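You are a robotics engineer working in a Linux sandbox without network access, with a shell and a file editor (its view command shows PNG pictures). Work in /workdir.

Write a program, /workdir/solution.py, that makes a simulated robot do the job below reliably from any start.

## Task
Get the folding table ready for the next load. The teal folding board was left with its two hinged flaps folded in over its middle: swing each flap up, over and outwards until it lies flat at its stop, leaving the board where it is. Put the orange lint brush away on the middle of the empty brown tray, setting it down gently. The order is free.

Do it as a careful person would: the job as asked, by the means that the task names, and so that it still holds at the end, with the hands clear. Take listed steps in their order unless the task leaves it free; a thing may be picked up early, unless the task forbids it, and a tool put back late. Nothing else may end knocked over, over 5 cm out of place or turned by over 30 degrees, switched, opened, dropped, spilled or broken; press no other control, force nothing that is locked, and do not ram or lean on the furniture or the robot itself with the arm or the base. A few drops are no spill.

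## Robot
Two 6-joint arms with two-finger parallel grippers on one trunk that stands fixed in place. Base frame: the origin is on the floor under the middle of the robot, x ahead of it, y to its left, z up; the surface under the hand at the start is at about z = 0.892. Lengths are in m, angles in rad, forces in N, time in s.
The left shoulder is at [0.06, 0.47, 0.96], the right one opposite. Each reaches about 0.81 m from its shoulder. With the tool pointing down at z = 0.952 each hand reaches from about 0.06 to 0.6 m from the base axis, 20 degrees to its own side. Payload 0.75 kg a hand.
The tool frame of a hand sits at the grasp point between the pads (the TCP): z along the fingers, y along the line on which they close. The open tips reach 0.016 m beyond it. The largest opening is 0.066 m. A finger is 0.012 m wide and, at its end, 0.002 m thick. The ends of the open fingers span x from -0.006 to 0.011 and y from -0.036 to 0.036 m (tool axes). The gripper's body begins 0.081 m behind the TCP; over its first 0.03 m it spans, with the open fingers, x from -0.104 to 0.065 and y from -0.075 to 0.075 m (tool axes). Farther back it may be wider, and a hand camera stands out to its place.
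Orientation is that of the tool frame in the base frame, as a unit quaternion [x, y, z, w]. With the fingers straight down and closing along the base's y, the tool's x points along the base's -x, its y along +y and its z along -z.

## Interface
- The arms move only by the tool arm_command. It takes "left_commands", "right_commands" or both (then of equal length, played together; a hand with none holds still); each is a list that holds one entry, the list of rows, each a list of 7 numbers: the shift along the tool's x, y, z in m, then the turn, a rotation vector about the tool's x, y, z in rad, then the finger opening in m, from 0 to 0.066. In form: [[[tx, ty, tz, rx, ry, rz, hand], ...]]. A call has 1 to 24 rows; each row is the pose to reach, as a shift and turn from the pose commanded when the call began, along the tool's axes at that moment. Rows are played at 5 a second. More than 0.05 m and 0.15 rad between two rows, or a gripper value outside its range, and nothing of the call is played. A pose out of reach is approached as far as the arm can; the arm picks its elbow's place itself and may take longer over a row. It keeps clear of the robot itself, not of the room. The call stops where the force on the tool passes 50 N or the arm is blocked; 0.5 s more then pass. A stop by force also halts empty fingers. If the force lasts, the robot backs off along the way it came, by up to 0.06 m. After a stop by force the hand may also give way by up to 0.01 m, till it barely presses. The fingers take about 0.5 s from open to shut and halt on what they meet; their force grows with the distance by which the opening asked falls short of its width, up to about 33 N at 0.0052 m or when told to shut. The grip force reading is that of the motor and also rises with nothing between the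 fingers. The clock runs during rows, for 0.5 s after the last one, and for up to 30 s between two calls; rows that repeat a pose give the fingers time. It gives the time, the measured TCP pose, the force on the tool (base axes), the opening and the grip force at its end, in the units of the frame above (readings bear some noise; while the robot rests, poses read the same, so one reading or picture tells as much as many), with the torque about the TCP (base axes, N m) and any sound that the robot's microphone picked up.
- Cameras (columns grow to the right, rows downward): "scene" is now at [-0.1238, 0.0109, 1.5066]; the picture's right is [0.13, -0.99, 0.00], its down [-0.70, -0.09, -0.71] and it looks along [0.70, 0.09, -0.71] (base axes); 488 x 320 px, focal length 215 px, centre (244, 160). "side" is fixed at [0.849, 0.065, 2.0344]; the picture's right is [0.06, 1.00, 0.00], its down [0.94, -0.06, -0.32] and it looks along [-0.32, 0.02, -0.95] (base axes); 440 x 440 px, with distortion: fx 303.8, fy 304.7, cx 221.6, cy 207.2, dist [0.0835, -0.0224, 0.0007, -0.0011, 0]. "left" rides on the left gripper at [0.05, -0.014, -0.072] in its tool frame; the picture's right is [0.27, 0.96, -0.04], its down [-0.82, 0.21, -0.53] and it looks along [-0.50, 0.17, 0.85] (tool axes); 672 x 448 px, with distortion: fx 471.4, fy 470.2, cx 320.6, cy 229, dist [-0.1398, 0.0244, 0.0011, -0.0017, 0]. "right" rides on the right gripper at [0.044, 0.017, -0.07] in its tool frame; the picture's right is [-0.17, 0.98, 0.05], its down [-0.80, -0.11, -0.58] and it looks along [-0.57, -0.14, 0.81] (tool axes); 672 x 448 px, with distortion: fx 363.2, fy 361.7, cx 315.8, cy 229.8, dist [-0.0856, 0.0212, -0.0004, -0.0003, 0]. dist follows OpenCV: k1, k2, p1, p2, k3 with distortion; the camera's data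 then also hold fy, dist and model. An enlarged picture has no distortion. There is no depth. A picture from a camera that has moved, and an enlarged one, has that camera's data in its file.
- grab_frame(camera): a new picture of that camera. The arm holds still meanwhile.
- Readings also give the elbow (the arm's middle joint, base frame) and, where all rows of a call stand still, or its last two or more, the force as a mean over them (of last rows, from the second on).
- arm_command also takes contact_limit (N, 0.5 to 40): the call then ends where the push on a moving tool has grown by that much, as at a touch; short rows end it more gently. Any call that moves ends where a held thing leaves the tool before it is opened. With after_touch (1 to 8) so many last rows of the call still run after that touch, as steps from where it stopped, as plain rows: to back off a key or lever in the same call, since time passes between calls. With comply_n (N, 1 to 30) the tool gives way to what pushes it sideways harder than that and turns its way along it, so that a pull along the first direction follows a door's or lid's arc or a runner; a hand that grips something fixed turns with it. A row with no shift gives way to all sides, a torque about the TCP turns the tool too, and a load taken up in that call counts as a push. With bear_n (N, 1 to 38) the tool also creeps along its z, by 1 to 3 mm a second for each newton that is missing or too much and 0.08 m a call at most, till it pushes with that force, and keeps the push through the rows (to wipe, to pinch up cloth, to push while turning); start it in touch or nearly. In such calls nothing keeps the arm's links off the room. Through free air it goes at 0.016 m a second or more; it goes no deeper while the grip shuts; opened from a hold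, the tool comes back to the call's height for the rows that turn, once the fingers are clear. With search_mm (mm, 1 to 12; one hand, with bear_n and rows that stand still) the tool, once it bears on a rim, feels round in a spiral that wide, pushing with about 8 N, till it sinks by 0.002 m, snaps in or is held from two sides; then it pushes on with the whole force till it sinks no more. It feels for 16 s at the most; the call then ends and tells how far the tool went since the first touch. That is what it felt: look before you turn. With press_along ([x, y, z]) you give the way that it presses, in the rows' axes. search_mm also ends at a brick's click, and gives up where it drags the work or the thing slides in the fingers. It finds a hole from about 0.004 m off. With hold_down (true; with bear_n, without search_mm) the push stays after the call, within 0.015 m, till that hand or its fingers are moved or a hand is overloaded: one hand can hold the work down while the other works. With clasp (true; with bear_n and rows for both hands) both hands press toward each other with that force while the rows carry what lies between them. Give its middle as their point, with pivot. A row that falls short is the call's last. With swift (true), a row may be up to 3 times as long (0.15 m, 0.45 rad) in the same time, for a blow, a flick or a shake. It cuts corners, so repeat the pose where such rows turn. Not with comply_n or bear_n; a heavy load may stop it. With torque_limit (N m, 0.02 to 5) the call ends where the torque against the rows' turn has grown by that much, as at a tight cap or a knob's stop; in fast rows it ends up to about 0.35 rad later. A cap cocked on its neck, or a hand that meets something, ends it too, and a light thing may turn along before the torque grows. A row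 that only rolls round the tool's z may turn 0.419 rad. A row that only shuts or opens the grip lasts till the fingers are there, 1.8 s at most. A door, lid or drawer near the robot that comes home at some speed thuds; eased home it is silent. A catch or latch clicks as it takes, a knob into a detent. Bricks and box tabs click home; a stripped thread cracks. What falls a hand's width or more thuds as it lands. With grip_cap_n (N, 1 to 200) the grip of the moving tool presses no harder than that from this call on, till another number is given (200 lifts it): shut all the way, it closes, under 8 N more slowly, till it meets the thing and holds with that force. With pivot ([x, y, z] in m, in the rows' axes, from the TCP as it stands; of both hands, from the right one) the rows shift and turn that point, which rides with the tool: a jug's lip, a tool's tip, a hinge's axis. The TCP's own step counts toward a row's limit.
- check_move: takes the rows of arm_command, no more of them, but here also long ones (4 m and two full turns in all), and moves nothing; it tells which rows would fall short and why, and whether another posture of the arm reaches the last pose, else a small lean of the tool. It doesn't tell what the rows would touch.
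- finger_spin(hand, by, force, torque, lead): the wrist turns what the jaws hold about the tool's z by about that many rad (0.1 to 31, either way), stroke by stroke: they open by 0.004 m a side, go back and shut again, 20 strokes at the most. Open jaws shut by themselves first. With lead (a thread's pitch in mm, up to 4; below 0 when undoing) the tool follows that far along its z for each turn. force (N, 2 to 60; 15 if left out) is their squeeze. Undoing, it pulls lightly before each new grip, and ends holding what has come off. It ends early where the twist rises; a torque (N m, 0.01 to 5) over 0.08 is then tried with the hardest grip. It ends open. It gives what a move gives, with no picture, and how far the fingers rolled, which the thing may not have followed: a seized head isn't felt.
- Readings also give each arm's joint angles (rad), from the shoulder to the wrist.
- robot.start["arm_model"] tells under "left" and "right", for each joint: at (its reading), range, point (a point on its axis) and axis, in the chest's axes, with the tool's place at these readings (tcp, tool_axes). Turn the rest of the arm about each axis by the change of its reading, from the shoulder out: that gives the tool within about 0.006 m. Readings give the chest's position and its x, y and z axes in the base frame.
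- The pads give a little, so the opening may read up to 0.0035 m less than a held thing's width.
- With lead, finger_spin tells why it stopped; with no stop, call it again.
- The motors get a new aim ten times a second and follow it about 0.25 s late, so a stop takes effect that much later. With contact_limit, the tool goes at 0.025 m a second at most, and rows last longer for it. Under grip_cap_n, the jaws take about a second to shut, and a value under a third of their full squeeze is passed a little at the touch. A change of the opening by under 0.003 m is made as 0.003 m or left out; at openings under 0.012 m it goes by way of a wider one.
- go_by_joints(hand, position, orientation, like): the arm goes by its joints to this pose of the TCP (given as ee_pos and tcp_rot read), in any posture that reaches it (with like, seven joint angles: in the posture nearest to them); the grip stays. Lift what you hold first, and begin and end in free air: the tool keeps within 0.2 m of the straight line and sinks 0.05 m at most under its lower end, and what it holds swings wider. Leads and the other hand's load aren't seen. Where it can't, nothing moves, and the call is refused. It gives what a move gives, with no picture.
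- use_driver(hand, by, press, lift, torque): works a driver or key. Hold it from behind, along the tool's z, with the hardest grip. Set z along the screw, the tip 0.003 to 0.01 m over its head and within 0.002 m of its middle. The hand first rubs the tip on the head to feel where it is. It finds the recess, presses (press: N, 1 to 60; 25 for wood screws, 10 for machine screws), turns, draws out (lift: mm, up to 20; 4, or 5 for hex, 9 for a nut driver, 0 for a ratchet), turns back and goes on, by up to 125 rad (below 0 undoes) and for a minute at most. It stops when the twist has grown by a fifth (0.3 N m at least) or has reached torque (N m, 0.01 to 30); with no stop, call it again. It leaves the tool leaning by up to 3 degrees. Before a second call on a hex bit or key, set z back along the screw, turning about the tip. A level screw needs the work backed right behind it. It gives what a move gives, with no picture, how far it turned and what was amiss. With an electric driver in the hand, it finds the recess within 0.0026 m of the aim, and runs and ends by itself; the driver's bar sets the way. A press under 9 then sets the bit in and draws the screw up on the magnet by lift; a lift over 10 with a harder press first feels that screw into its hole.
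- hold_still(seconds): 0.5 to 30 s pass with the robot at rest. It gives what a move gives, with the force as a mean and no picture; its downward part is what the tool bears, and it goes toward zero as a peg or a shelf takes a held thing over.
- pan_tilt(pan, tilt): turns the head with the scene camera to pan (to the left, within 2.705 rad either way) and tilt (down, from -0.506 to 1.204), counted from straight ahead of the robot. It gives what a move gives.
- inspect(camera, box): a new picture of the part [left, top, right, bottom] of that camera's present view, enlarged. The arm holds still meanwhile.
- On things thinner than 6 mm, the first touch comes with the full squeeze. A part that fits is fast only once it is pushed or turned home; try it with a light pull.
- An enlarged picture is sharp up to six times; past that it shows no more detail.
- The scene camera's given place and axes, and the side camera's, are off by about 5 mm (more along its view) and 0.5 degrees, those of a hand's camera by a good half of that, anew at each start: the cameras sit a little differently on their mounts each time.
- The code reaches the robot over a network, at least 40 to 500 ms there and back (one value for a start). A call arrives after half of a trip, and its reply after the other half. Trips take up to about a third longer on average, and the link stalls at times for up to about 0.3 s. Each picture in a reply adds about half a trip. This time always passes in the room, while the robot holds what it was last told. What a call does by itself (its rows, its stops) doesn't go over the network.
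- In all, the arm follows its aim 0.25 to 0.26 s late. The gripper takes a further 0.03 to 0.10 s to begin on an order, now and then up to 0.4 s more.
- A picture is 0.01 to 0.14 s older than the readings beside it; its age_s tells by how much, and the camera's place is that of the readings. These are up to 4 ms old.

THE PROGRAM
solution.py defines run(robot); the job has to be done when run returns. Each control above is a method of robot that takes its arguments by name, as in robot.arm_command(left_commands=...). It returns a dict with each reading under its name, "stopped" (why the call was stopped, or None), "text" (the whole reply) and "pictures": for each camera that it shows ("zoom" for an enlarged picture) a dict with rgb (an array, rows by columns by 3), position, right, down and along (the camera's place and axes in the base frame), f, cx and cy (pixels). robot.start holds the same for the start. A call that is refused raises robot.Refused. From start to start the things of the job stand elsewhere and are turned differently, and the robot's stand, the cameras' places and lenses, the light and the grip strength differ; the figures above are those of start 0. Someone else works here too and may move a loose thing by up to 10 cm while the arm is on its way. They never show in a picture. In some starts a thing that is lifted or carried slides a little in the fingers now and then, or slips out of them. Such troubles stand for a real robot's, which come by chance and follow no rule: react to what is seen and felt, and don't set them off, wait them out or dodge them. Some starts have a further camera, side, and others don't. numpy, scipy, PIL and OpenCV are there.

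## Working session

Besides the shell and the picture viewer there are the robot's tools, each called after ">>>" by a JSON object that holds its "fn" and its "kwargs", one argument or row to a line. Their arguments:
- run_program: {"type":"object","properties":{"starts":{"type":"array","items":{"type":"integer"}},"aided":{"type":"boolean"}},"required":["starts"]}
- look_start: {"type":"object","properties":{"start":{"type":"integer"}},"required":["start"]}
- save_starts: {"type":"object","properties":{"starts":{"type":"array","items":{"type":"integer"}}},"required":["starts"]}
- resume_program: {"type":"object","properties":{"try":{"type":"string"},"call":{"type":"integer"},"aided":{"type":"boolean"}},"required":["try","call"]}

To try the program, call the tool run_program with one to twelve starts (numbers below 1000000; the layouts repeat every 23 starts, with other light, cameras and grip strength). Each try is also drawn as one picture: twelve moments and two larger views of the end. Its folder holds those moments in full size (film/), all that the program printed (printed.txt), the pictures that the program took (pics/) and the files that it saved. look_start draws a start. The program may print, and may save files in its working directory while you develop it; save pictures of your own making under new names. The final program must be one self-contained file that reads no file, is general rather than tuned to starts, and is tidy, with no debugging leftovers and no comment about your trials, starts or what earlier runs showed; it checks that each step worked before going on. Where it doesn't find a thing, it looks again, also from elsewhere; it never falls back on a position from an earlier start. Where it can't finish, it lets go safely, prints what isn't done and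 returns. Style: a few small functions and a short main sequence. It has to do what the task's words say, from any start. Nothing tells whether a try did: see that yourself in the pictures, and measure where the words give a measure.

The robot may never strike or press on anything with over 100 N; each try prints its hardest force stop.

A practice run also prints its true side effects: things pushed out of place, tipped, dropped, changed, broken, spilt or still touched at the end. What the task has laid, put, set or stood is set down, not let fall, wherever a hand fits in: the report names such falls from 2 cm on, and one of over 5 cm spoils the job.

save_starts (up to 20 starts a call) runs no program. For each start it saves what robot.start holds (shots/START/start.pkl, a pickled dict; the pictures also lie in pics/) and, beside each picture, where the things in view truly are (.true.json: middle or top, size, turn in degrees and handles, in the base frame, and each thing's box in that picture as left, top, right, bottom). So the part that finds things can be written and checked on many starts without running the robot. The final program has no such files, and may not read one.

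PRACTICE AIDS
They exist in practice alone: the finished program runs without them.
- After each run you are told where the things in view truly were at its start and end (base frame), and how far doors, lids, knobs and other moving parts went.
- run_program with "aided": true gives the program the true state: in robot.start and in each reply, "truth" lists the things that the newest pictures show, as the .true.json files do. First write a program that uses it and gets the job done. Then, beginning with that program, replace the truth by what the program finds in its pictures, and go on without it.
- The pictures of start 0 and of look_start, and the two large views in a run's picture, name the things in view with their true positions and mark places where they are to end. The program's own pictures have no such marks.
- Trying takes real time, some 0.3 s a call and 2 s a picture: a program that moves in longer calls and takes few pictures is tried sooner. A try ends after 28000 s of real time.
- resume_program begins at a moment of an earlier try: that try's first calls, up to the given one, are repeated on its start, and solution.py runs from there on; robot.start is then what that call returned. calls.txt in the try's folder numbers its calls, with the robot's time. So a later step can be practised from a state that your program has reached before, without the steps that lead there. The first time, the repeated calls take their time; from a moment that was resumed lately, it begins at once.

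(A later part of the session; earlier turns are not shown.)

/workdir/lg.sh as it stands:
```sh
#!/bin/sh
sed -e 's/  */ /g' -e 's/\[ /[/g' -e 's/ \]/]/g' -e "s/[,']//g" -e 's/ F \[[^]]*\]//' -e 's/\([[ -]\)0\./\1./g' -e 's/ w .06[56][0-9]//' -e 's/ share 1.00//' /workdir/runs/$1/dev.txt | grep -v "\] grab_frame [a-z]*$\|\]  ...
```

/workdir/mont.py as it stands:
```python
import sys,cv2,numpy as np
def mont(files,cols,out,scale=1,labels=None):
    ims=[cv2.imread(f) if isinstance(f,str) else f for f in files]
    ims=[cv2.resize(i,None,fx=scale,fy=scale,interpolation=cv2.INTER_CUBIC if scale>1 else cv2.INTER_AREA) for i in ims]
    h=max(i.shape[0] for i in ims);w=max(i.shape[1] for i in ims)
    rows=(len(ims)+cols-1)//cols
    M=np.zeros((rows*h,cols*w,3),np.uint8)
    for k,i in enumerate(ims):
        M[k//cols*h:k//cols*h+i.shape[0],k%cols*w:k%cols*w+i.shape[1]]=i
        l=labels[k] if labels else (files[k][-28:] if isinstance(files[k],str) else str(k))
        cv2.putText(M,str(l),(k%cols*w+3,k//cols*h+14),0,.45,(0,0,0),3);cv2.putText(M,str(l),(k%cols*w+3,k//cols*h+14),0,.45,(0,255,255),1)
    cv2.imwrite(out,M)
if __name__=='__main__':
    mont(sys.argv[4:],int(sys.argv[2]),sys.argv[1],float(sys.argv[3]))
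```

```bash
cd /workdir && python3 sm.py 019; ./lg.sh 019_start28 | sed -n 1,80p
```

```text
019_start23 F37 cal ['0.99'] board [-1. -4.] 1.0deg brush [-2.  1.] sock:16mm/0 cup:18mm/8 beaker:4mm/-1 | r:l+1/e:3.6 l:l-1/E:6.6 | tl | fails 1 
019_start27 F35 cal ['0.98'] board [ 4. -1.] -0.7deg brush [ 6. -3.] sock:22mm/0 | r:l+1/^:2.5 r:r-1/e:2.5 l:l-1/E:12.0 | tr | fails 1 
019_start28 F37 cal ['0.98'] board [ 2. -1.] 0.3deg brush [ 2. -1.] tray:15mm/5 sock:20mm/0 sock:3mm/0 | r:l+1/E:6.8 l:l-1/s:8.3 | tl | fails 1 [('tray', 0.79), ('tray', 0.79), ('tray', 0.74)]
019_start29 F33 cal ['0.98'] board [4. 4.] -1.0deg brush [-1. -4.] sock:27mm/0 beaker:5mm/-2 | r:r+1/e:3.9 l:r-1/E:7.3 | tr | fails 1 
019_start33 F43 cal ['0.99'] board [ 5. -1.] 0.0deg brush [-1. -2.] tray:3mm/0 sock:5mm/0 sock:14mm/0 cup:42mm/10 | r:l+1/E:9.2 r:r+1/e:2.9 l:l-1/e:12.0 | tr | fails 1 
019_start35 F39 cal ['1.00'] board [4. 1.] 0.0deg brush [7. 0.] tray:10mm/0 sock:5mm/0 cup:10mm/2 | r:l+1/e:5.7 l:l-1/e:8.3 | tr | fails 1 
019_start41 F33 cal ['1.00'] board [3. 0.] 0.0deg brush [-2. -5.] tray:3mm/0 cup:19mm/2 sock:17mm/0 | r:l+1/E:9.1 l:l-1/e:11.5 | tr | fails 1 
019_start42 F37 cal ['0.99'] board [ 8. -4.] 0.4deg brush [-1.  0.] tray:3mm/0 sock:4mm/0 | r:l+1/^:3.6 r:r+1/e:2.9 l:l-1/e:10.7 | tr sl tr | fails 2 
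 [1] t=3 l [.248 .417 1.24] err [-1.1 .3 1.3] (right (140.8 [.851 .304])) (left (160.0 [.831 .489])) (lint ([.345 .308 .928] 165.0 0)) (amenity ([.518 .067 .916] -71.0 0))
 [3] t=7 r [.215 -.47 1.233] err [-1.1 .1 .8]
 match board [.5451 .3478 .933] yaw 6.3 size .1816 flaps 159.4 139.8 cost 1.9
 match board [.5409 .3477 .933] yaw 6.3 size .1835 flaps 159.3 139.8 cost 3.5
 [8] t=14 l [.444 .399 1.123] err [-.8 1. .]
 [10] t=16 l [.422 .369 1.123] err [.1 .2 -.5]
 [12] t=20 l [.43 .323 1.123] err [-.1 .3 .1]
 [14] t=23 l [.338 .362 1.219] err [.3 -.5 .3]
 [18] t=38 r [.263 .14 1.123] err [-.6 .6 .4]
 [20] t=41 r [.326 .116 1.153] err [-.8 1.1 .6]
 [22] t=45 r [.422 .09 1.123] err [.6 -.3 -4.3] (dosing ([.831 .088 .947] 111.0 0))
 [24] t=49 r [.358 -.017 1.251] err [1.8 -1.2 .3]
CAL board [.5563 .3662 .9077] yaw 6.4 size .1879 flaps 160.5 140.9 cost 34.3 share .98 {scene: array([-3.  -.8 4.4 -7.8 -6.6 -2.7]) left: array([-1.5 1.  4.7 10.5 -2.3 4.  -22.3 1.  33.6]) right: array([-.8 .7 -4.7 17.4 -2.3 .3 -33.2 -16.3 30.])}
 match tray [.5188 .0672 .9077] yaw -70.5 size .2186 cost 3.6 share .98
 match tray [.519 .0671 .9077] yaw -70.7 size .2216 cost 75.6 share .79
 match brush [.3477 .3093 .9077] yaw -16.5 size .1256 cost .9
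 match brush [.3458 .3086 .9077] yaw -14.6 size .1309 cost 1.1
PLAN grasp tray [.519 .0671 .9077] .23 left [-. . 2.8416]
 [30] t=58 l [.329 .313 1.072] err [.1 .3 1.3]
 [31] t=60 l [.329 .313 .992] err [.3 -.4 2.5]
 match brush [.3462 .3076 .9077] yaw -14.5 size .1323 cost 1.2
 [33] t=62 l [.334 .311 .975] err [-.8 -.1 1.2]
 match brush [.3466 .3077 .9077] yaw -14.6 size .1323 cost 2.6
 [35] t=64 l [.337 .31 .966] err [.6 .1 1.8]
 [36] t=65 l [.34 .309 .955] err [.3 -. 1.4]
 [37] t=66 l [.343 .308 .945] err [-. .1 1.4]
 [38] t=67 l [.347 .308 .935] err [-.1 .6 1.2]
 [40] t=70 l [.346 .308 .97] err [-.5 .9 -1.7] w .0482 (lint ([.345 .309 .928] 165.0 0)) (lint ([.345 .31 .96] 165.0 1))
 [42] t=79 l [.519 .067 .97] err [-.9 -.6 -2.3] w .0482 (lint ([.448 .167 .962] 138.0 2)) (lint ([.517 .067 .954] 117.0 1))
 [43] grab_frame scene (lint ([.517 .067 .953] 117.0 1))
 match tray [.5196 .0676 .9077] yaw -70.5 size .2198 cost .3
 match tray [.5189 .0671 .9077] yaw -70.7 size .2216 cost 56.7 share .88
 [45] t=82 l [.519 .067 .941] err [-.8 -1.3 4.5] w .0482 (lint ([.518 .066 .932] 118.0 0))
 [46] t=84 l [.519 .067 .937] err [.1 -2.4 8.7] w .0482 (lint ([.519 .066 .932] 118.0 0))
 [47] t=85 l [.519 .065 .946] err [-.2 -.3 .] w .0482
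 [49] t=91 l [.47 .112 1.113] err [.1 -.1 -.7]
 match tray [.5187 .0673 .9077] yaw -70.8 size .2199 cost .2
 match tray [.519 .0672 .9077] yaw -70.7 size .2216 cost 75.4 share .79
 match failed: the brush is not where it was expected
 match brush [.5314 .0672 .9077] yaw -59.9 size .1269 cost 1.1
 match brush [.5229 .0666 .9077] yaw -62.2 size .1333 cost 3.7
 match board [.5602 .3662 .9077] yaw 6.4 size .1871 flaps 160.6 141.2 cost .3
 match board [.5563 .3661 .9077] yaw 6.4 size .1880 flaps 160.0 141.1 cost 1.5
ROOM True cup [.8276 .09 .9077] yaw .0 size .0533 intr -.0397
 match board [.5601 .366 .9077] yaw 6.4 size .1870 flaps 160.2 141.3 cost .3
 match board [.5563 .366 .9077] yaw 6.5 size .1880 flaps 159.9 141.0 cost 1.4
PLAN swing right l+1/E:6.8 l+1/e:8.6 l+1/^:1.7 l-1/^:3.6 yaw/dip -87/40 -69/57 -24/63 11/52 -6/46 -24/46 open 58
 [61] t=108 l [.56 .44 1.138] err [-.9 .9 -.6]
 [62] t=110 l [.56 .44 1.088] err [.2 1. -2.]
 match board [.5595 .3658 .9077] yaw 6.5 size .1870 flaps 160.1 141.2 cost .3
 match board [.5563 .3659 .9077] yaw 6.5 size .1880 flaps 159.8 141.1 cost 1.5
 [65] t=114 l [.568 .395 1.029] err [.2 1. 1.] w .0301
 [66] t=116 l [.572 .373 1.012] err [. .7 .1] w .0301
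 [67] t=120 l [.585 .336 1.038] err [.9 1.8 -3.9] w .0184 (right (125.4 [.851 .304]))
 [68] t=124 l [.587 .269 1.06] err [-.7 .7 .1] w .0212 (right (93.6 [.851 .304]))
 [69] t=127 l [.591 .22 .996] err [-.8 -2.1 .2] w .0346 (right (54.9 [.851 .304]))
 [70] t=131 l [.6 .2 .954] err [-2.1 -2.1 -3.8] w .0536 (right (22.2 [.851 .304]))
 [71] t=136 l [.596 .187 .939] err [-2.9 -5.8 2.1] w .0502 (right (11.9 [.852 .306])) (left (160.0 [.833 .491])) (lint ([.518 .068 .932] 118.0 0)) (amenity ([.516 .07 .916] -70.0 0))
 [72] t=140.0 arm_command [heard: thud]
 [72] t=140 l [.57 .196 .939] err [1.4 -1.1 3.8] w .0500 (right (-.0 [.852 .306])) (lint ([.508 .075 .932] 122.0 0)) (amenity ([.506 .076 .916] -66.0 0))
 [73] t=143 l [.482 .239 1.065] err [-1.1 -.8 -1.7]
 match board [.5603 .37 .9077] yaw 6.1 size .1855 flaps 155.7 .4 cost 1.8
 match board [.5575 .3699 .9077] yaw 6.2 size .1869 flaps 159.1 -1.0 cost 2.4
PLAN swing left l-1/s:8.3 l-1/e:8.4 l-1/E:9.1 l+1/E:10.2 yaw/dip 68/29 68/40 45/63 -0/69 -35/57 -35/46 -35/40 open 61
 [78] t=162 l [.539 .276 1.079] err [-.3 -.8 -1.5]
 [79] t=164 l [.551 .267 1.034] err [.3 -1.3 -2.1]
 match board [.5614 .3689 .9077] yaw 6.3 size .1865 flaps 159.7 -.9 cost 6.3 share .91
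 match board [.5578 .3697 .9077] yaw 6.2 size .1869 flaps 159.4 -1.0 cost 28.6 share .89
 [82] t=169 l [.565 .317 .986] err [.5 -.8 -4.5] w .0331
 [83] t=171 l [.573 .346 .975] err [-.1 -.3 -3.2] w .0331
 [84] t=174 l [.581 .376 1.008] err [.5 -2.8 -5.5] w .0196 (left (145.3 [.833 .491]))
 [85] t=178 l [.574 .429 1.05] err [.2 -.2 -2.8] w .0194 (left (112.9 [.833 .491]))
 [86] t=181 l [.574 .496 1.039] err [.7 .8 -1.6] w .0223 (left (75.0 [.833 .491]))
 [87] t=185 l [.568 .551 1.008] err [-.1 2. -.2] w .0286 (left (44.9 [.833 .491]))
 [88] t=188 l [.569 .581 .952] err [-1. 4.8 .] w .0457 (left (14.1 [.833 .491]))
 [89] t=190 l [.575 .586 .943] err [-1.9 6.5 1.1] w .0610 (right (-.0 [.854 .303])) (left (5.7 [.833 .488]))
 [90] t=195 l [.537 .607 .943] err [1.9 .8 1.] w .0605 (left (-.0 [.833 .488]))
 [91] t=198 l [.452 .594 1.049] err [.8 2.6 -2.1] w .0637
 match board [.5606 .3648 .9077] yaw 6.7 size .1863 flaps -.6 .0 cost .6
 match board [.5581 .3639 .9077] yaw 6.7 size .1867 flaps -.4 -.8 cost 2.0
```

```bash
cd /workdir && cat rv.py | head -40; ./lg.sh 019_start35 | grep -n "amenity\|PLAN" | cut -c1-220; python3 rv.py 0.6 2 019_start28:27,44 019_start28:26,74
```

```text
"""replay helpers: all (View, match result) of a run"""
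import pickle,sys,cv2,numpy as np
from main import *
from mont import mont
def views(run):
    L=pickle.load(open('runs/%s/log.pkl'%run,'rb'))
    class R: start=L[0][2]
    w=Workplace(R);n=0;V={};M={};T={};last={}
    for k,kw,r in L:
        if k in('arm_command','grab_frame','inspect','go_by_joints','pan_tilt','hold_still'):
            n+=1
            for t in r.get('truth',[]): last[t['name']]=t
        if k=='cal': w.errors=kw
        if k=='match': M.setdefault(n,[]).append((Thing(**kw[3]),Thing(**r)))
        if k in('grab_frame','inspect'):
            setattr(R,k,staticmethod(lambda **kw:r));V[n]=w.view(kw['camera'],kw.get('box'));V[n].zoom=k=='inspect';V[n].rgb=list(r['pictures'].values())[0]['rgb'];T[n]=dict(last)
        elif k in('arm_command','go_by_joints'):
            for a in w.arms.values(): a.read(r)
    return V,M,T
def draw(v,thing,slack=0.05):
    im=v.rgb[:,:,::-1].copy()
    try: rays=outline_near(v,thing,slack)
    except Failed: return im
    px=cv2.projectPoints(np.c_[rays,np.ones(len(rays))],np.zeros(3),np.zeros(3),v.lens,v.distortion)[0][:,0]
    for p,m in zip(px,v.misses(thing.parts(),rays)): cv2.circle(im,tuple(np.int32(p).tolist()),2,(0,160,0) if abs(m)<1 else (0,200,255) if abs(m)<3 else (255,0,255),-1)
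    return im
if __name__=='__main__':
    ims=[];lab=[]
    for a in sys.argv[3:]:
        run,ns=a.split(':');V,M,T=views(run)
        for n in ns.split(','):
            m=n.endswith('m');n=int(n.rstrip('m'));v=V[n]
            ims.append(draw(v,M[n][-1][1]) if n in M else v.rgb[:,:,::-1]);lab.append(run[4:]+':%d'%n)
            if m: ims.append(np.uint8(np.dstack([v.masks['robot']|v.masks['board'],v.masks['tray']|v.masks['board'],v.masks['brush']]))*255);lab.append('')
    mont(ims,int(sys.argv[2]),'v/p.png',float(sys.argv[1]),lab)
1: [1] t=3 l [.253 .322 1.224] err [-2.5 .8 3.1] (right (140.8 [.768 .124])) (left (160.0 [.756 .273])) (lint ([.408 .037 .837] -159.0 0)) (amenity ([.369 -.138 .827] -80.0 0))
18:PLAN grasp tray [.3675 -.1389 .8218] .13 right [-. . 2.9416]
35: [48] t=89 r [.367 -.139 .837] err [1.4 1. 4.7] w .0381 (lint ([.374 -.138 .841] 100.0 2)) (amenity ([.37 -.137 .827] -80.0 0))
37: [51] t=94 r [.342 -.16 .985] err [-.7 2.1 -1.5] (lint ([.366 -.139 .84] 100.0 0)) (amenity ([.359 -.139 .827] -80.0 0))
45:PLAN nudge cup [.6972 -.0134 .8218] yaw .0 size .0487 intr .0100 right [.6494 .0167 .8715] [.667 .0022 .8715] len .008 [51. 118. -90.] [[.5962 1.2094 .5112 .6351 .4347 -2.2981]]
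58:PLAN swing right l+1/e:5.7 l+1/E:6.5 l+1/^:2.1 l-1/^:4.2 yaw/dip -91/40 -85/57 -33/69 1/52 1/40 -11/46 open 51
75:PLAN swing left l-1/e:8.3 l+1/e:9.5 l-1/E:10.1 l-1/s:10.7 yaw/dip 50/34 50/34 33/63 -25/69 -53/57 -42/46 -36/46 open 57Traceback (most recent call last):
  File "/workdir/rv.py", line 32, in <module>
    m=n.endswith('m');n=int(n.rstrip('m'));v=V[n]
                                             ~^^^
KeyError: 74
```

```bash
cd /workdir && ./lg.sh 019_start35 | sed -n 18,40p | cut -c1-220; python3 rv.py 0.6 3 019_start28:26,26m,44
```

```text
PLAN grasp tray [.3675 -.1389 .8218] .13 right [-. . 2.9416]
 [31] t=64 r [.39 .026 .98] err [-.6 1.1 -10.4]
 [32] t=66 r [.394 .032 .902] err [-1. 1. -2.7]
 match brush [.4045 .0364 .8218] yaw 21.7 size .1082 cost 1.2
 [34] t=67 r [.397 .033 .885] err [.1 -.6 -.2]
 match brush [.4043 .0365 .8218] yaw 21.8 size .1081 cost 2.0
 [36] t=69 r [.399 .034 .875] err [.7 .5 1.8]
 [37] t=70 r [.401 .035 .864] err [.6 -.2 .3]
 [38] t=71 r [.402 .036 .854] err [-.8 -1.8 -3.1]
 [39] t=72 r [.404 .037 .844] err [-1.8 -2.6 -4.5]
 [41] t=76 r [.404 .035 .879] err [-.1 -1.3 -6.] w .0381 (lint ([.41 .036 .837] -159.0 1)) (lint ([.41 .035 .871] -159.0 0))
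 [43] t=82 r [.367 -.139 .879] err [.8 .2 -3.2] w .0381 (lint ([.394 -.044 .869] 154.0 3)) (lint ([.373 -.138 .873] 100.0 1))
 [44] grab_frame scene (lint ([.372 -.139 .873] 100.0 1))
 match tray [.3681 -.139 .8218] yaw -79.1 size .1799 cost .2
 match tray [.3675 -.139 .8218] yaw -79.5 size .1811 cost 4.5 share .97
 [46] t=86 r [.367 -.139 .845] err [.6 .3 -.2] w .0381 (lint ([.373 -.138 .843] 100.0 1))
 [47] t=87 r [.367 -.139 .841] err [.5 .4 .8] w .0381 (lint ([.373 -.138 .841] 100.0 1))
 [48] t=89 r [.367 -.139 .837] err [1.4 1. 4.7] w .0381 (lint ([.374 -.138 .841] 100.0 2)) (amenity ([.37 -.137 .827] -80.0 0))
 [49] t=90 r [.369 -.138 .842] err [.5 .1 .] w .0381 (lint ([.375 -.138 .841] 100.0 2))
 [51] t=94 r [.342 -.16 .985] err [-.7 2.1 -1.5] (lint ([.366 -.139 .84] 100.0 0)) (amenity ([.359 -.139 .827] -80.0 0))
 match tray [.3578 -.1403 .8218] yaw -79.5 size .1800 cost .1
 match tray [.3573 -.1402 .8218] yaw -79.3 size .1810 cost 4.5 share .98
 match failed: the brush is not where it was expected
```

View /workdir/v/p.png

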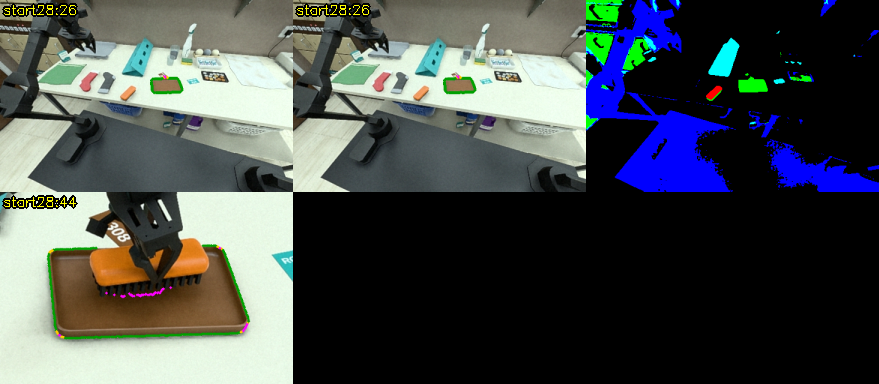

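>>> {"fn": "run_program", "kwargs": {
  "starts": [24,25,26,30,31,32,34,36,37,38,39,40],
  "aided": true
}}

```text
start 24: the program ran to its end; ended at 246 s after 126 calls; force stops 0; side effects: none; picture: runs/020_start24/film.png
truly, at the start (base frame, m): folding board right flap middle [0.815, 0.069, 0.852], turned to 140.8 degrees (shut 0.0, open 160.0); folding board left flap middle [0.813, 0.129, 0.837], turned to 160.0 degrees (shut 0.0, open 160.0); lint brush middle [0.442, -0.004, 0.819], turned 172.0 degrees; amenity tray middle [0.442, -0.182, 0.808], turned -172.0 degrees; sock pair middle [0.446, 0.243, 0.81]; sock pair middle [0.444, 0.381, 0.81]
truly, at the end (base frame, m): folding board right flap middle [0.819, -0.024, 0.804], turned to -0.0 degrees (shut 0.0, open 160.0); folding board left flap middle [0.813, 0.24, 0.804], turned to -0.0 degrees (shut 0.0, open 160.0); lint brush middle [0.44, -0.181, 0.823], turned 180.0 degrees; amenity tray middle [0.442, -0.182, 0.808], turned -172.0 degrees
truly, parts that move: folding board right flap turns from 0 (shut) to 160 (open) degrees: 140.8 at the start, -0 to 140.8 on the way, -0 at the end; folding board left flap turns from 0 (shut) to 160 (open) degrees: 160 at the start, -0 to 160 on the way, -0 at the end
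Trouble: the brush is no longer where it was.
   [118] t=238.9 arm_command ['heard: thud']

start 25: the program ran to its end; ended at 235 s after 116 calls; force stops 0; side effects: none; picture: runs/020_start25/film.png
truly, at the start (base frame, m): folding board right flap middle [0.805, 0.154, 0.865], turned to 140.8 degrees (shut 0.0, open 160.0); folding board left flap middle [0.797, 0.217, 0.849], turned to 160.0 degrees (shut 0.0, open 160.0); lint brush middle [0.461, 0.042, 0.829], turned -86.0 degrees; amenity tray middle [0.501, -0.252, 0.818], turned -16.0 degrees; sock pair middle [0.418, 0.3, 0.819]; sock pair middle [0.405, 0.439, 0.819]; room key card middle [0.592, -0.114, 0.811], turned -131.0 degrees; room key card middle [0.673, -0.197, 0.811], turned -63.0 degrees; dosing cup middle [0.713, -0.069, 0.843], turned 73.0 degrees
truly, at the end (base frame, m): folding board right flap middle [0.826, 0.048, 0.814], turned to -0.0 degrees (shut 0.0, open 160.0); folding board left flap middle [0.79, 0.326, 0.814], turned to -0.0 degrees (shut 0.0, open 160.0); lint brush middle [0.504, -0.251, 0.833], turned 165.0 degrees; amenity tray middle [0.501, -0.252, 0.818], turned -16.0 degrees; sock pair middle [0.405, 0.439, 0.819]
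truly, parts that move: folding board right flap turns from 0 (shut) to 160 (open) degrees: 140.8 at the start, -0 to 140.8 on the way, -0 at the end; folding board left flap turns from 0 (shut) to 160 (open) degrees: 160 at the start, -0 to 160 on the way, -0 at the end
   [89] t=173.7 arm_command ['heard: thud']

start 26: the program ran to its end; ended at 209 s after 98 calls; force stops 0; side effects: none; picture: runs/020_start26/film.png
truly, at the start (base frame, m): folding board right flap middle [0.804, -0.463, 0.985], turned to 140.8 degrees (shut 0.0, open 160.0); folding board left flap middle [0.809, -0.391, 0.967], turned to 160.0 degrees (shut 0.0, open 160.0); lint brush middle [0.406, -0.514, 0.941], turned -128.0 degrees; amenity tray middle [0.416, -0.763, 0.93], turned -104.0 degrees; sock pair middle [0.411, -0.217, 0.933]; sock pair middle [0.428, -0.061, 0.933]; face cloth middle [0.49, 0.205, 0.926], its own corners [[0.643, 0.065, 0.926], [0.632, 0.342, 0.926], [0.35, 0.337, 0.929], [0.361, 0.06, 0.926]], 100% lying open
truly, at the end (base frame, m): folding board right flap middle [0.793, -0.572, 0.927], turned to -0.0 degrees (shut 0.0, open 160.0); folding board left flap middle [0.826, -0.255, 0.927], turned to -0.0 degrees (shut 0.0, open 160.0); lint brush middle [0.42, -0.769, 0.945], turned -104.0 degrees; amenity tray middle [0.416, -0.764, 0.93], turned -104.0 degrees; sock pair middle [0.411, -0.217, 0.933]
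truly, parts that move: folding board right flap turns from 0 (shut) to 160 (open) degrees: 140.8 at the start, -0 to 140.8 on the way, -0 at the end; folding board left flap turns from 0 (shut) to 160 (open) degrees: 160 at the start, -0 to 160 on the way, -0 at the end
   [90] t=199.4 arm_command ['heard: thud']

start 30: the program ran to its end; ended at 266 s after 115 calls; force stops 0; side effects: none; picture: runs/020_start30/film.png
truly, at the start (base frame, m): folding board right flap middle [0.772, 0.065, 0.89], turned to 140.8 degrees (shut 0.0, open 160.0); folding board left flap middle [0.771, 0.13, 0.874], turned to 160.0 degrees (shut 0.0, open 160.0); lint brush middle [0.369, -0.011, 0.851], turned 179.0 degrees; amenity tray middle [0.362, -0.243, 0.841], turned 129.0 degrees; sock pair middle [0.397, 0.255, 0.844]; sock pair middle [0.399, 0.397, 0.844]; room key card middle [0.568, -0.156, 0.835], turned -81.0 degrees; room key card middle [0.536, -0.31, 0.835], turned -92.0 degrees
truly, at the end (base frame, m): folding board right flap middle [0.787, -0.047, 0.838], turned to -0.0 degrees (shut 0.0, open 160.0); folding board left flap middle [0.775, 0.238, 0.838], turned to -0.0 degrees (shut 0.0, open 160.0); lint brush middle [0.367, -0.243, 0.855], turned 129.0 degrees; amenity tray middle [0.363, -0.242, 0.841], turned 129.0 degrees; sock pair middle [0.399, 0.397, 0.844]
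truly, parts that move: folding board right flap turns from 0 (shut) to 160 (open) degrees: 140.8 at the start, -0 to 140.8 on the way, -0 at the end; folding board left flap turns from 0 (shut) to 160 (open) degrees: 160 at the start, -0 to 160 on the way, -0 at the end
   [88] t=193.7 arm_command ['heard: thud']
   [107] t=256.3 arm_command ['heard: thud']

start 31: the program ran to its end; ended at 411 s after 192 calls; force stops 0; side effects: none; picture: runs/020_start31/film.png
truly, at the start (base frame, m): folding board right flap middle [0.836, 0.084, 0.863], turned to 140.8 degrees (shut 0.0, open 160.0); folding board left flap middle [0.831, 0.147, 0.846], turned to 160.0 degrees (shut 0.0, open 160.0); lint brush middle [0.451, 0.069, 0.825], turned 49.0 degrees; amenity tray middle [0.475, -0.246, 0.814], turned 108.0 degrees; sock pair middle [0.459, 0.246, 0.816]; sock pair middle [0.453, 0.384, 0.816]; room key card middle [0.616, -0.201, 0.808], turned -126.0 degrees
truly, at the end (base frame, m): folding board right flap middle [0.845, -0.013, 0.831], turned to 18.4 degrees (shut 0.0, open 160.0); folding board left flap middle [0.829, 0.152, 0.846], turned to 160.0 degrees (shut 0.0, open 160.0); lint brush middle [0.479, -0.245, 0.829], turned -72.0 degrees; amenity tray middle [0.475, -0.246, 0.814], turned 108.0 degrees
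truly, parts that move: folding board right flap turns from 0 (shut) to 160 (open) degrees: 140.8 at the start, 18.4 to 140.8 on the way, 18.4 at the end; folding board left flap turns from 0 (shut) to 160 (open) degrees: 160 at the start, 160 to 160 on the way, 160 at the end
Not done: the flaps of the folding board do not both lie flat.

start 32: the program ran to its end; ended at 285 s after 129 calls; force stops 0; side effects: none; picture: runs/020_start32/film.png
truly, at the start (base frame, m): folding board right flap middle [0.829, 0.035, 0.934], turned to 140.8 degrees (shut 0.0, open 160.0); folding board left flap middle [0.833, 0.105, 0.916], turned to 160.0 degrees (shut 0.0, open 160.0); lint brush middle [0.371, -0.16, 0.892], turned 8.0 degrees; amenity tray middle [0.367, -0.339, 0.881], turned -96.0 degrees; sock pair middle [0.445, 0.262, 0.883]; room key card middle [0.566, -0.214, 0.874], turned -89.0 degrees; sock pair middle [0.457, 0.412, 0.883]
truly, at the end (base frame, m): folding board right flap middle [0.826, -0.08, 0.878], turned to -0.0 degrees (shut 0.0, open 160.0); folding board left flap middle [0.841, 0.229, 0.878], turned to -0.0 degrees (shut 0.0, open 160.0); lint brush middle [0.37, -0.338, 0.896], turned 84.0 degrees; amenity tray middle [0.367, -0.339, 0.881], turned -96.0 degrees; sock pair middle [0.457, 0.412, 0.883]; sock pair middle [0.424, 0.259, 0.883]
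truly, parts that move: folding board right flap turns from 0 (shut) to 160 (open) degrees: 140.8 at the start, -0 to 140.8 on the way, -0 at the end; folding board left flap turns from 0 (shut) to 160 (open) degrees: 160 at the start, -0 to 160 on the way, -0 at the end
Trouble: the cup cannot be slid farther aside.
Trouble: the cup cannot be slid farther aside.
   [121] t=275.3 arm_command ['heard: thud']

start 34: the program ran to its end; ended at 233 s after 115 calls; force stops 0; side effects: none; picture: runs/020_start34/film.png
truly, at the start (base frame, m): folding board right flap middle [0.827, 0.078, 0.932], turned to 140.8 degrees (shut 0.0, open 160.0); folding board left flap middle [0.828, 0.141, 0.916], turned to 160.0 degrees (shut 0.0, open 160.0); lint brush middle [0.513, 0.011, 0.895], turned -137.0 degrees; amenity tray middle [0.447, -0.231, 0.884], turned -88.0 degrees; sock pair middle [0.436, 0.289, 0.887]; room key card middle [0.573, -0.163, 0.878], turned -83.0 degrees; sock pair middle [0.443, 0.439, 0.887]
truly, at the end (base frame, m): folding board right flap middle [0.835, -0.031, 0.881], turned to -0.0 degrees (shut 0.0, open 160.0); folding board left flap middle [0.833, 0.248, 0.881], turned to -0.0 degrees (shut 0.0, open 160.0); lint brush middle [0.45, -0.23, 0.898], turned 91.0 degrees; amenity tray middle [0.447, -0.231, 0.884], turned -88.0 degrees; sock pair middle [0.443, 0.439, 0.887]; sock pair middle [0.436, 0.289, 0.887]
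truly, parts that move: folding board right flap turns from 0 (shut) to 160 (open) degrees: 140.8 at the start, -0 to 140.8 on the way, -0 at the end; folding board left flap turns from 0 (shut) to 160 (open) degrees: 160 at the start, -0 to 160 on the way, -0 at the end

start 36: the program ran to its end; ended at 211 s after 100 calls; force stops 0; side effects: none; picture: runs/020_start36/film.png
truly, at the start (base frame, m): folding board right flap middle [0.805, 0.331, 0.967], turned to 140.8 degrees (shut 0.0, open 160.0); folding board left flap middle [0.804, 0.396, 0.95], turned to 160.0 degrees (shut 0.0, open 160.0); lint brush middle [0.406, 0.375, 0.93], turned -124.0 degrees; amenity tray middle [0.348, -0.047, 0.918], turned -94.0 degrees; sock pair middle [0.398, 0.533, 0.921]; laundry token middle [0.596, -0.378, 0.916], turned 101.0 degrees; laundry token middle [0.587, -0.321, 0.916], turned 107.0 degrees; laundry token middle [0.601, -0.347, 0.916], turned -112.0 degrees; laundry token middle [0.635, -0.38, 0.916], turned -44.0 degrees; dollar coin middle [0.593, -0.28, 0.916], turned 122.0 degrees; quarter coin middle [0.617, -0.311, 0.916], turned 137.0 degrees; coin tray middle [0.628, -0.311, 0.918], turned 91.0 degrees; room key card middle [0.564, 0.089, 0.911], turned -130.0 degrees; dollar coin middle [0.64, -0.331, 0.916], turned -81.0 degrees; quarter coin middle [0.666, -0.39, 0.916], turned -155.0 degrees; laundry token middle [0.601, -0.244, 0.916], turned 179.0 degrees
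truly, at the end (base frame, m): folding board right flap middle [0.806, 0.226, 0.914], turned to -0.0 degrees (shut 0.0, open 160.0); folding board left flap middle [0.802, 0.514, 0.914], turned to -0.0 degrees (shut 0.0, open 160.0); lint brush middle [0.349, -0.048, 0.934], turned 86.0 degrees; amenity tray middle [0.348, -0.047, 0.918], turned -94.0 degrees; sock pair middle [0.389, 0.533, 0.921]; sock pair middle [0.4, 0.687, 0.921]; laundry token middle [0.596, -0.378, 0.916], turned 101.0 degrees
truly, parts that move: folding board right flap turns from 0 (shut) to 160 (open) degrees: 140.8 at the start, -0 to 140.8 on the way, -0 at the end; folding board left flap turns from 0 (shut) to 160 (open) degrees: 160 at the start, -0 to 160 on the way, -0 at the end
   [74] t=147.1 arm_command ['heard: thud']

start 37: the program ran to its end; ended at 272 s after 115 calls; force stops 0; side effects: amenity tray was pushed out of place; picture: runs/020_start37/film.png
truly, at the start (base frame, m): folding board right flap middle [0.799, 0.021, 0.861], turned to 140.8 degrees (shut 0.0, open 160.0); folding board left flap middle [0.799, 0.084, 0.844], turned to 160.0 degrees (shut 0.0, open 160.0); lint brush middle [0.395, 0.011, 0.824], turned -158.0 degrees; amenity tray middle [0.401, -0.274, 0.813], turned -162.0 degrees; sock pair middle [0.439, 0.214, 0.815]; sock pair middle [0.444, 0.352, 0.815]; room key card middle [0.585, -0.167, 0.807], turned -125.0 degrees; dosing cup middle [0.704, -0.169, 0.838], turned 39.0 degrees; room key card middle [0.59, -0.376, 0.807], turned -108.0 degrees
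truly, at the end (base frame, m): folding board right flap middle [0.803, -0.079, 0.81], turned to -0.0 degrees (shut 0.0, open 160.0); folding board left flap middle [0.799, 0.201, 0.81], turned to -0.0 degrees (shut 0.0, open 160.0); lint brush middle [0.427, -0.326, 0.828], turned -162.0 degrees; amenity tray middle [0.428, -0.325, 0.813], turned -163.0 degrees
truly, parts that move: folding board right flap turns from 0 (shut) to 160 (open) degrees: 140.8 at the start, -0 to 140.8 on the way, -0 at the end; folding board left flap turns from 0 (shut) to 160 (open) degrees: 160 at the start, -0 to 160 on the way, -0 at the end
   [107] t=260.8 arm_command ['heard: thud']

start 38: the program ran to its end; ended at 237 s after 110 calls; force stops 0; side effects: none; picture: runs/020_start38/film.png
truly, at the start (base frame, m): folding board right flap middle [0.796, 0.099, 0.948], turned to 140.8 degrees (shut 0.0, open 160.0); folding board left flap middle [0.794, 0.167, 0.93], turned to 160.0 degrees (shut 0.0, open 160.0); lint brush middle [0.345, -0.009, 0.907], turned 109.0 degrees; amenity tray middle [0.348, -0.296, 0.896], turned 27.0 degrees; sock pair middle [0.392, 0.297, 0.899]; room key card middle [0.524, -0.205, 0.889], turned -145.0 degrees; sock pair middle [0.392, 0.448, 0.899]; dosing cup middle [0.651, -0.149, 0.923], turned 41.0 degrees; room key card middle [0.575, -0.289, 0.889], turned -51.0 degrees
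truly, at the end (base frame, m): folding board right flap middle [0.8, -0.011, 0.893], turned to -0.0 degrees (shut 0.0, open 160.0); folding board left flap middle [0.792, 0.291, 0.893], turned to -0.0 degrees (shut 0.0, open 160.0); lint brush middle [0.349, -0.298, 0.911], turned 27.0 degrees; amenity tray middle [0.348, -0.296, 0.896], turned 27.0 degrees; sock pair middle [0.392, 0.448, 0.899]; sock pair middle [0.372, 0.289, 0.899]; face cloth middle [0.425, 0.711, 0.892], its own corners [[0.587, 0.592, 0.892], [0.549, 0.858, 0.892], [0.277, 0.824, 0.894], [0.316, 0.558, 0.892]], 100% lying open
truly, parts that move: folding board right flap turns from 0 (shut) to 160 (open) degrees: 140.8 at the start, -0 to 140.8 on the way, -0 at the end; folding board left flap turns from 0 (shut) to 160 (open) degrees: 160 at the start, -0 to 160 on the way, -0 at the end
Trouble: the brush is no longer where it was.
   [84] t=171.5 arm_command ['heard: thud']

start 39: the program ran to its end; ended at 197 s after 101 calls; force stops 0; side effects: none; picture: runs/020_start39/film.png
truly, at the start (base frame, m): folding board right flap middle [0.744, 0.114, 0.839], turned to 140.8 degrees (shut 0.0, open 160.0); folding board left flap middle [0.739, 0.171, 0.824], turned to 160.0 degrees (shut 0.0, open 160.0); lint brush middle [0.344, 0.007, 0.807], turned 167.0 degrees; amenity tray middle [0.419, -0.269, 0.796], turned 169.0 degrees; sock pair middle [0.372, 0.267, 0.798]; room key card middle [0.52, -0.13, 0.79], turned -95.0 degrees; sock pair middle [0.364, 0.403, 0.798]; dosing cup middle [0.656, -0.166, 0.821], turned 78.0 degrees; room key card middle [0.593, -0.252, 0.79], turned -43.0 degrees
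truly, at the end (base frame, m): folding board right flap middle [0.756, 0.027, 0.793], turned to -0.0 degrees (shut 0.0, open 160.0); folding board left flap middle [0.741, 0.281, 0.793], turned to -0.0 degrees (shut 0.0, open 160.0); lint brush middle [0.419, -0.271, 0.81], turned 169.0 degrees; amenity tray middle [0.419, -0.269, 0.796], turned 169.0 degrees
truly, parts that move: folding board right flap turns from 0 (shut) to 160 (open) degrees: 140.8 at the start, -0 to 140.8 on the way, -0 at the end; folding board left flap turns from 0 (shut) to 160 (open) degrees: 160 at the start, -0 to 160 on the way, -0 at the end
   [74] t=130.7 arm_command ['heard: thud']
   [93] t=189.0 arm_command ['heard: thud']

start 40: the program ran to its end; ended at 292 s after 148 calls; force stops 0; side effects: none; picture: runs/020_start40/film.png
truly, at the start (base frame, m): folding board right flap middle [0.814, -0.004, 0.881], turned to 140.8 degrees (shut 0.0, open 160.0); folding board left flap middle [0.821, 0.056, 0.866], turned to 160.0 degrees (shut 0.0, open 160.0); lint brush middle [0.516, 0.093, 0.847], turned -3.0 degrees; amenity tray middle [0.386, -0.266, 0.836], turned 62.0 degrees; sock pair middle [0.468, 0.228, 0.838]; room key card middle [0.546, -0.235, 0.83], turned -105.0 degrees; sock pair middle [0.488, 0.368, 0.838]; room key card middle [0.602, -0.313, 0.83], turned -40.0 degrees
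truly, at the end (base frame, m): folding board right flap middle [0.811, -0.109, 0.832], turned to -0.0 degrees (shut 0.0, open 160.0); folding board left flap middle [0.835, 0.159, 0.832], turned to -0.0 degrees (shut 0.0, open 160.0); lint brush middle [0.386, -0.266, 0.852], turned 62.0 degrees; amenity tray middle [0.386, -0.266, 0.836], turned 62.0 degrees
truly, parts that move: folding board right flap turns from 0 (shut) to 160 (open) degrees: 140.8 at the start, -0 to 140.8 on the way, -0 at the end; folding board left flap turns from 0 (shut) to 160 (open) degrees: 160 at the start, -0 to 160 on the way, -0 at the end
Trouble: the brush is no longer where it was.
   [122] t=231.2 arm_command ['heard: thud']
```

```bash
cd /workdir && python3 sm.py 020
```

```text
020_start24 F35 cal ['1.00'] board [2. 3.] -0.8deg brush [-2.  1.] sock:3mm/0 | r:l+1/^:2.7 r:r-1/e:3.0 l:l-1/e:12.2 | tr tr | fails 1 
020_start25 F32 cal ['0.99'] board [ 8. -5.] 0.0deg brush [3. 1.] sock:25mm/0 | r:l+1/E:9.7 r:r+1/e:3.8 l:l+1/e:10.8 | tr | fails 1 
020_start26 F32 cal ['0.98'] board [3. 7.] -1.6deg brush [ 4. -5.] sock:15mm/0 | r:r+1/e:4.1 l:r-1/s:6.2 | tr | fails 2 [('tray', 0.76), ('tray', 0.68), ('tray', 0.72), ('tray', 0.7)]
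020_start30 F30 cal ['0.99'] board [10. -8.] 1.4deg brush [ 4. -1.] sock:18mm/0 | r:l+1/^:2.0 r:r+1/e:2.5 l:l+1/e:9.9 | tr | fails 1 
020_start31 F32 cal ['0.99'] board [-2.  5.] 1.1deg brush [4. 1.] beaker:7mm/0 | r:l+1/^:2.2 r:r+1/e:2.7 r:r-1/e:5.2 r:r-1/e:4.9 r:r-1/e:5.1 r:r-1/e:4.9 r:r-1/e:4.9 r:r-1/e:4.9 r:r-1/e:4.9 | tr | fails 1 
020_start32 F37 cal ['1.00'] board [ 3. -2.] 0.3deg brush [3. 1.] sock:21mm/0 cup:40mm/12 | r:l+1/^:2.2 r:r+1/e:2.2 l:l-1/E:10.1 | tr | fails 1 
020_start34 F37 cal ['0.99'] board [ 6. -7.] 1.4deg brush [3. 1.] | r:l+1/^:2.2 r:r+1/e:2.4 l:l-1/e:9.3 | tr | fails 1 
020_start36 F33 cal ['0.99'] board [0. 1.] 0.0deg brush [ 1. -1.] sock:9mm/0 | r:l+1/e:3.5 l:l-1/e:5.9 | tl | fails 1 
020_start37 F36 cal ['0.99'] board [3. 2.] 1.8deg brush [-1. -1.] tray:58mm/-1 sock:14mm/0 beaker:19mm/-7 | r:l+1/^:2.2 r:r+1/e:3.0 l:l-1/E:12.1 | tr | fails 1 
020_start38 F36 cal ['0.99'] board [2. 0.] -0.3deg brush [ 1. -2.] sock:22mm/0 | r:l+1/E:7.8 l:l-1/E:9.3 | tr tr | fails 1 
020_start39 F40 cal ['1.00'] board [7. 6.] -1.2deg brush [ 0. -2.] | r:l+1/e:8.3 l:l+1/e:10.3 | tr | fails 1 
020_start40 F41 cal ['0.99'] board [ 5. -7.] 1.5deg brush [0. 0.] | r:l+1/^:3.1 r:r+1/e:2.5 l:l-1/e:11.1 | tr sl tr sl tr | fails 2 
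```

View /workdir/runs/020_start31/film.png

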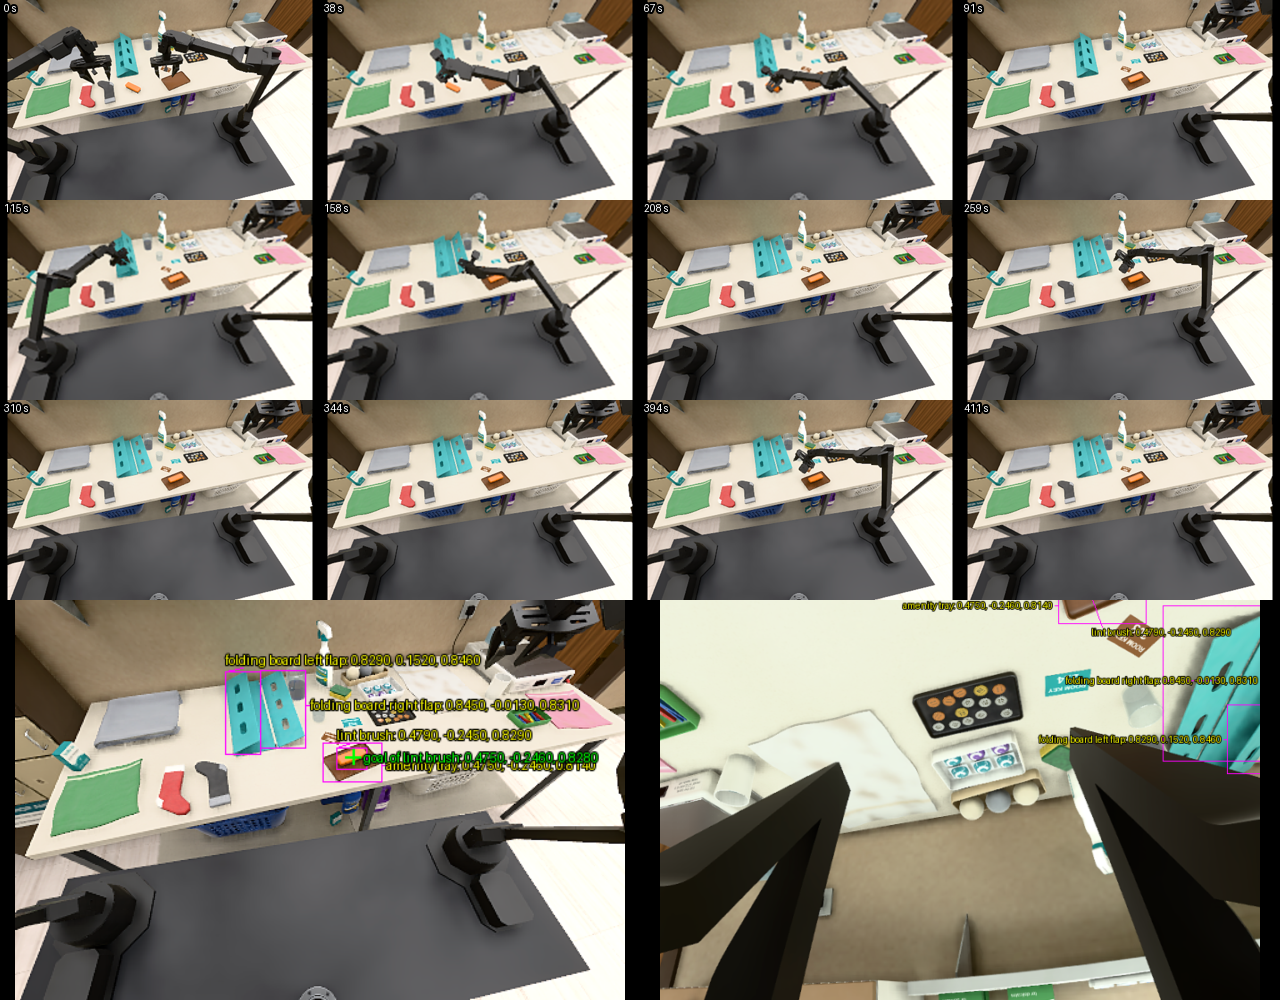

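```bash
cd /workdir && ./lg.sh 020_start31 | sed -n '/ROOM/,$p' | sed -n '1p;17,52p' | cut -c1-200; echo ------; ./lg.sh 020_start37 | grep -n "amenity\|PLAN" | cut -c1-220
```

```text
ROOM True cup [.7864 .4428 .8084] yaw .0 size .0472 intr -.0943
PLAN swing right r+1/e:2.7 r-1/e:2.8 r+1/E:3.3 r-1/E:3.3 yaw/dip 12/11 6/17 1/29 6/46 12/46 open 49
 [78] t=145 r [.512 .005 1.008] err [-1. -.7 -1.6]
 [79] t=147 r [.512 .005 .958] err [.4 .3 -.8]
 match board [.5854 .1017 .8084] yaw 4.7 size .1608 flaps 159.1 95.5 cost .5
 match board [.5849 .1015 .8084] yaw 4.9 size .1612 flaps 159.7 96.1 cost 8.6
 [82] t=150 r [.568 .022 .926] err [. -.2 -1.5] w .0350
 [83] t=152 r [.597 .024 .921] err [-1.1 .4 -1.6] w .0350
 [84] t=154 r [.605 -.007 .914] err [.2 -.4 -2.1] w .0180 (right (72.8 [.839 .041]))
 [85] t=158 r [.611 -.048 .888] err [-1.3 -.4 -4.2] w .0284 (right (42.2 [.839 .041]))
 [86] t=162 r [.62 -.066 .844] err [-1.5 4.4 6.3] w .0473 (right (29.3 [.839 .046])) (left (160.0 [.824 .206]))
 [87] t=164 r [.618 -.07 .838] err [-.9 2.3 2.7] w .0469 (right (20.7 [.839 .046])) (left (160.0 [.824 .207]))
 [88] t=167 r [.594 -.077 .838] err [. 1.1 1.1] w .0469 (right (18.4 [.839 .047]))
 [89] t=170 r [.527 -.114 .993] err [-.9 .8 1.]
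 match board [.5862 .1023 .8084] yaw 5.7 size .1608 flaps 155.7 12.8 cost 5.8
 match board [.5832 .1026 .8084] yaw 5.8 size .1612 flaps 159.1 19.3 cost 3.9
PLAN swing right r-1/e:5.2 r+1/e:5.7 r-1/s:6.1 r+1/s:6.6 yaw/dip 40/46 40/46 open 60
 [95] t=187 r [.563 -.128 .965] err [-1.8 .2 .2]
 [96] t=189 r [.563 -.128 .915] err [-1. 1.8 .5]
 match board [.5839 .1028 .8084] yaw 5.7 size .1612 flaps 159.4 18.9 cost .8
 match board [.5832 .1026 .8084] yaw 5.8 size .1612 flaps 159.2 19.5 cost 2.8
 [99] t=193 r [.592 -.098 .852] err [-.7 -.4 -.1] w .0558
 [100] t=196 r [.614 -.066 .842] err [.1 -.4 .9] w .0558
 [101] t=198 r [.621 -.062 .842] err [1.1 -.5 -.4] w .0598
 [102] t=202 r [.597 -.086 .842] err [.2 .4 -1.4] w .0597
 [103] t=206 r [.536 -.136 .994] err [2. -1.4 .8]
 match board [.5839 .1028 .8084] yaw 5.7 size .1612 flaps 159.5 18.9 cost .9
 match board [.5831 .1026 .8084] yaw 5.8 size .1612 flaps 159.2 19.4 cost 2.8
PLAN swing right r-1/e:4.9 r+1/e:5.3 r-1/s:6.1 r+1/s:6.5 yaw/dip 40/46 40/46 open 60
 [109] t=223 r [.563 -.128 .966] err [-.7 .4 -.2]
 [110] t=224 r [.563 -.128 .916] err [-1.1 .4 .9]
 match board [.5838 .1028 .8084] yaw 5.7 size .1612 flaps 159.5 19.0 cost .8
 match board [.5831 .1026 .8084] yaw 5.8 size .1612 flaps 159.2 19.5 cost 2.8
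 [113] t=228 r [.592 -.098 .853] err [-.1 .6 .1] w .0558
 [114] t=230 r [.614 -.066 .842] err [-.3 . -.2] w .0558
 [115] t=233 r [.621 -.062 .842] err [-.8 -. -.3] w .0605
 [116] t=237 r [.597 -.086 .842] err [-1.5 .3 -.2] w .0605
------
1: [1] t=3 l [.266 .223 1.177] err [-.7 -.2 4.6] (right (140.8 [.798 -.021])) (left (160.0 [.8 .138])) (lint ([.395 .011 .824] -158.0 0)) (amenity ([.401 -.274 .813] -162.0 0)) (dosing ([.704 -.169 .838] 39.0 0))
18:PLAN grasp tray [.4006 -.2733 .8071] .02 right [-. . 3.0416]
29: [43] t=93 r [.401 -.273 .866] err [-. -.8 -.9] w .0435 (lint ([.396 -.108 .835] -160.0 1)) (lint ([.4 -.276 .84] -162.0 0)) (amenity ([.418 -.328 .813] -162.0 0))
34: [48] t=101 r [.417 -.327 .836] err [8.7 2.5 17.5] w .0435 (lint ([.425 -.326 .828] -162.0 0)) (amenity ([.426 -.326 .813] -163.0 0))
35: [49] t=104 r [.417 -.327 .832] err [10.4 2.4 20.7] w .0435 (lint ([.426 -.326 .828] -162.0 0)) (amenity ([.427 -.325 .813] -163.0 0))
36: [50] t=105 r [.427 -.325 .853] err [-. . .] w .0435 (lint ([.427 -.326 .828] -162.0 0)) (amenity ([.428 -.325 .813] -163.0 0))
48:PLAN swing right l+1/^:2.2 l-1/^:3.7 yaw/dip -86/40 -68/52 -57/46 open 34
61:PLAN swing right r+1/e:3.0 r-1/E:3.1 r-1/e:3.2 r+1/E:3.3 yaw/dip 6/6 -0/11 -0/29 -0/46 6/52 open 56
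76:PLAN swing left l-1/E:12.1 l+1/E:12.4 l+1/e:13.4 l-1/e:13.4 yaw/dip 6/34 17/23 17/34 6/52 -6/52 -6/52 -6/52 open 60
```

```bash
cd /workdir && ./lg.sh 020_start37 | sed -n '18,38p' | cut -c1-240; python3 rv.py 0.7 3 020_start37:44,45 020_start31:92
```

```text
PLAN grasp tray [.4006 -.2733 .8071] .02 right [-. . 3.0416]
 [31] t=71 r [.389 .009 .971] err [-1.6 .3 -.8]
 [32] t=74 r [.389 .009 .891] err [-2.3 1.3 -.1]
 match brush [.3948 .0118 .8071] yaw 22.1 size .1188 cost .7
 [34] t=76 r [.391 .01 .873] err [.3 -1.1 -1.5]
 match brush [.3948 .012 .8071] yaw 22.1 size .1187 cost 1.5
 [36] t=78 r [.392 .01 .862] err [.1 -1.8 -.4]
 [37] t=79 r [.393 .011 .852] err [.2 -.8 .6]
 [38] t=81 r [.394 .011 .842] err [.5 -.4 -1.]
 [39] t=82 r [.395 .012 .831] err [.1 -.2 -.6]
 [41] t=86 r [.395 .012 .866] err [-.5 -1.2 -5.2] w .0435 (lint ([.394 .009 .84] -158.0 0))
 [43] t=93 r [.401 -.273 .866] err [-. -.8 -.9] w .0435 (lint ([.396 -.108 .835] -160.0 1)) (lint ([.4 -.276 .84] -162.0 0)) (amenity ([.418 -.328 .813] -162.0 0))
 match tray [.418 -.3265 .8071] yaw 18.1 size .1991 cost 1.0
 match tray [.417 -.3271 .8071] yaw 17.9 size .1983 cost 17.4 share .95
 [46] t=96 r [.401 -.274 .866] err [. -.1 -.9] w .0435
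 [47] t=98 r [.417 -.327 .866] err [-.3 1.2 -.7] w .0435 (lint ([.416 -.328 .84] -162.0 1))
 [48] t=101 r [.417 -.327 .836] err [8.7 2.5 17.5] w .0435 (lint ([.425 -.326 .828] -162.0 0)) (amenity ([.426 -.326 .813] -163.0 0))
 [49] t=104 r [.417 -.327 .832] err [10.4 2.4 20.7] w .0435 (lint ([.426 -.326 .828] -162.0 0)) (amenity ([.427 -.325 .813] -163.0 0))
 [50] t=105 r [.427 -.325 .853] err [-. . .] w .0435 (lint ([.427 -.326 .828] -162.0 0)) (amenity ([.428 -.325 .813] -163.0 0))
 [52] t=111 r [.373 -.346 .967] err [-.9 -.2 -.5]
 match tray [.4275 -.3238 .8071] yaw 17.6 size .1978 cost .2
```

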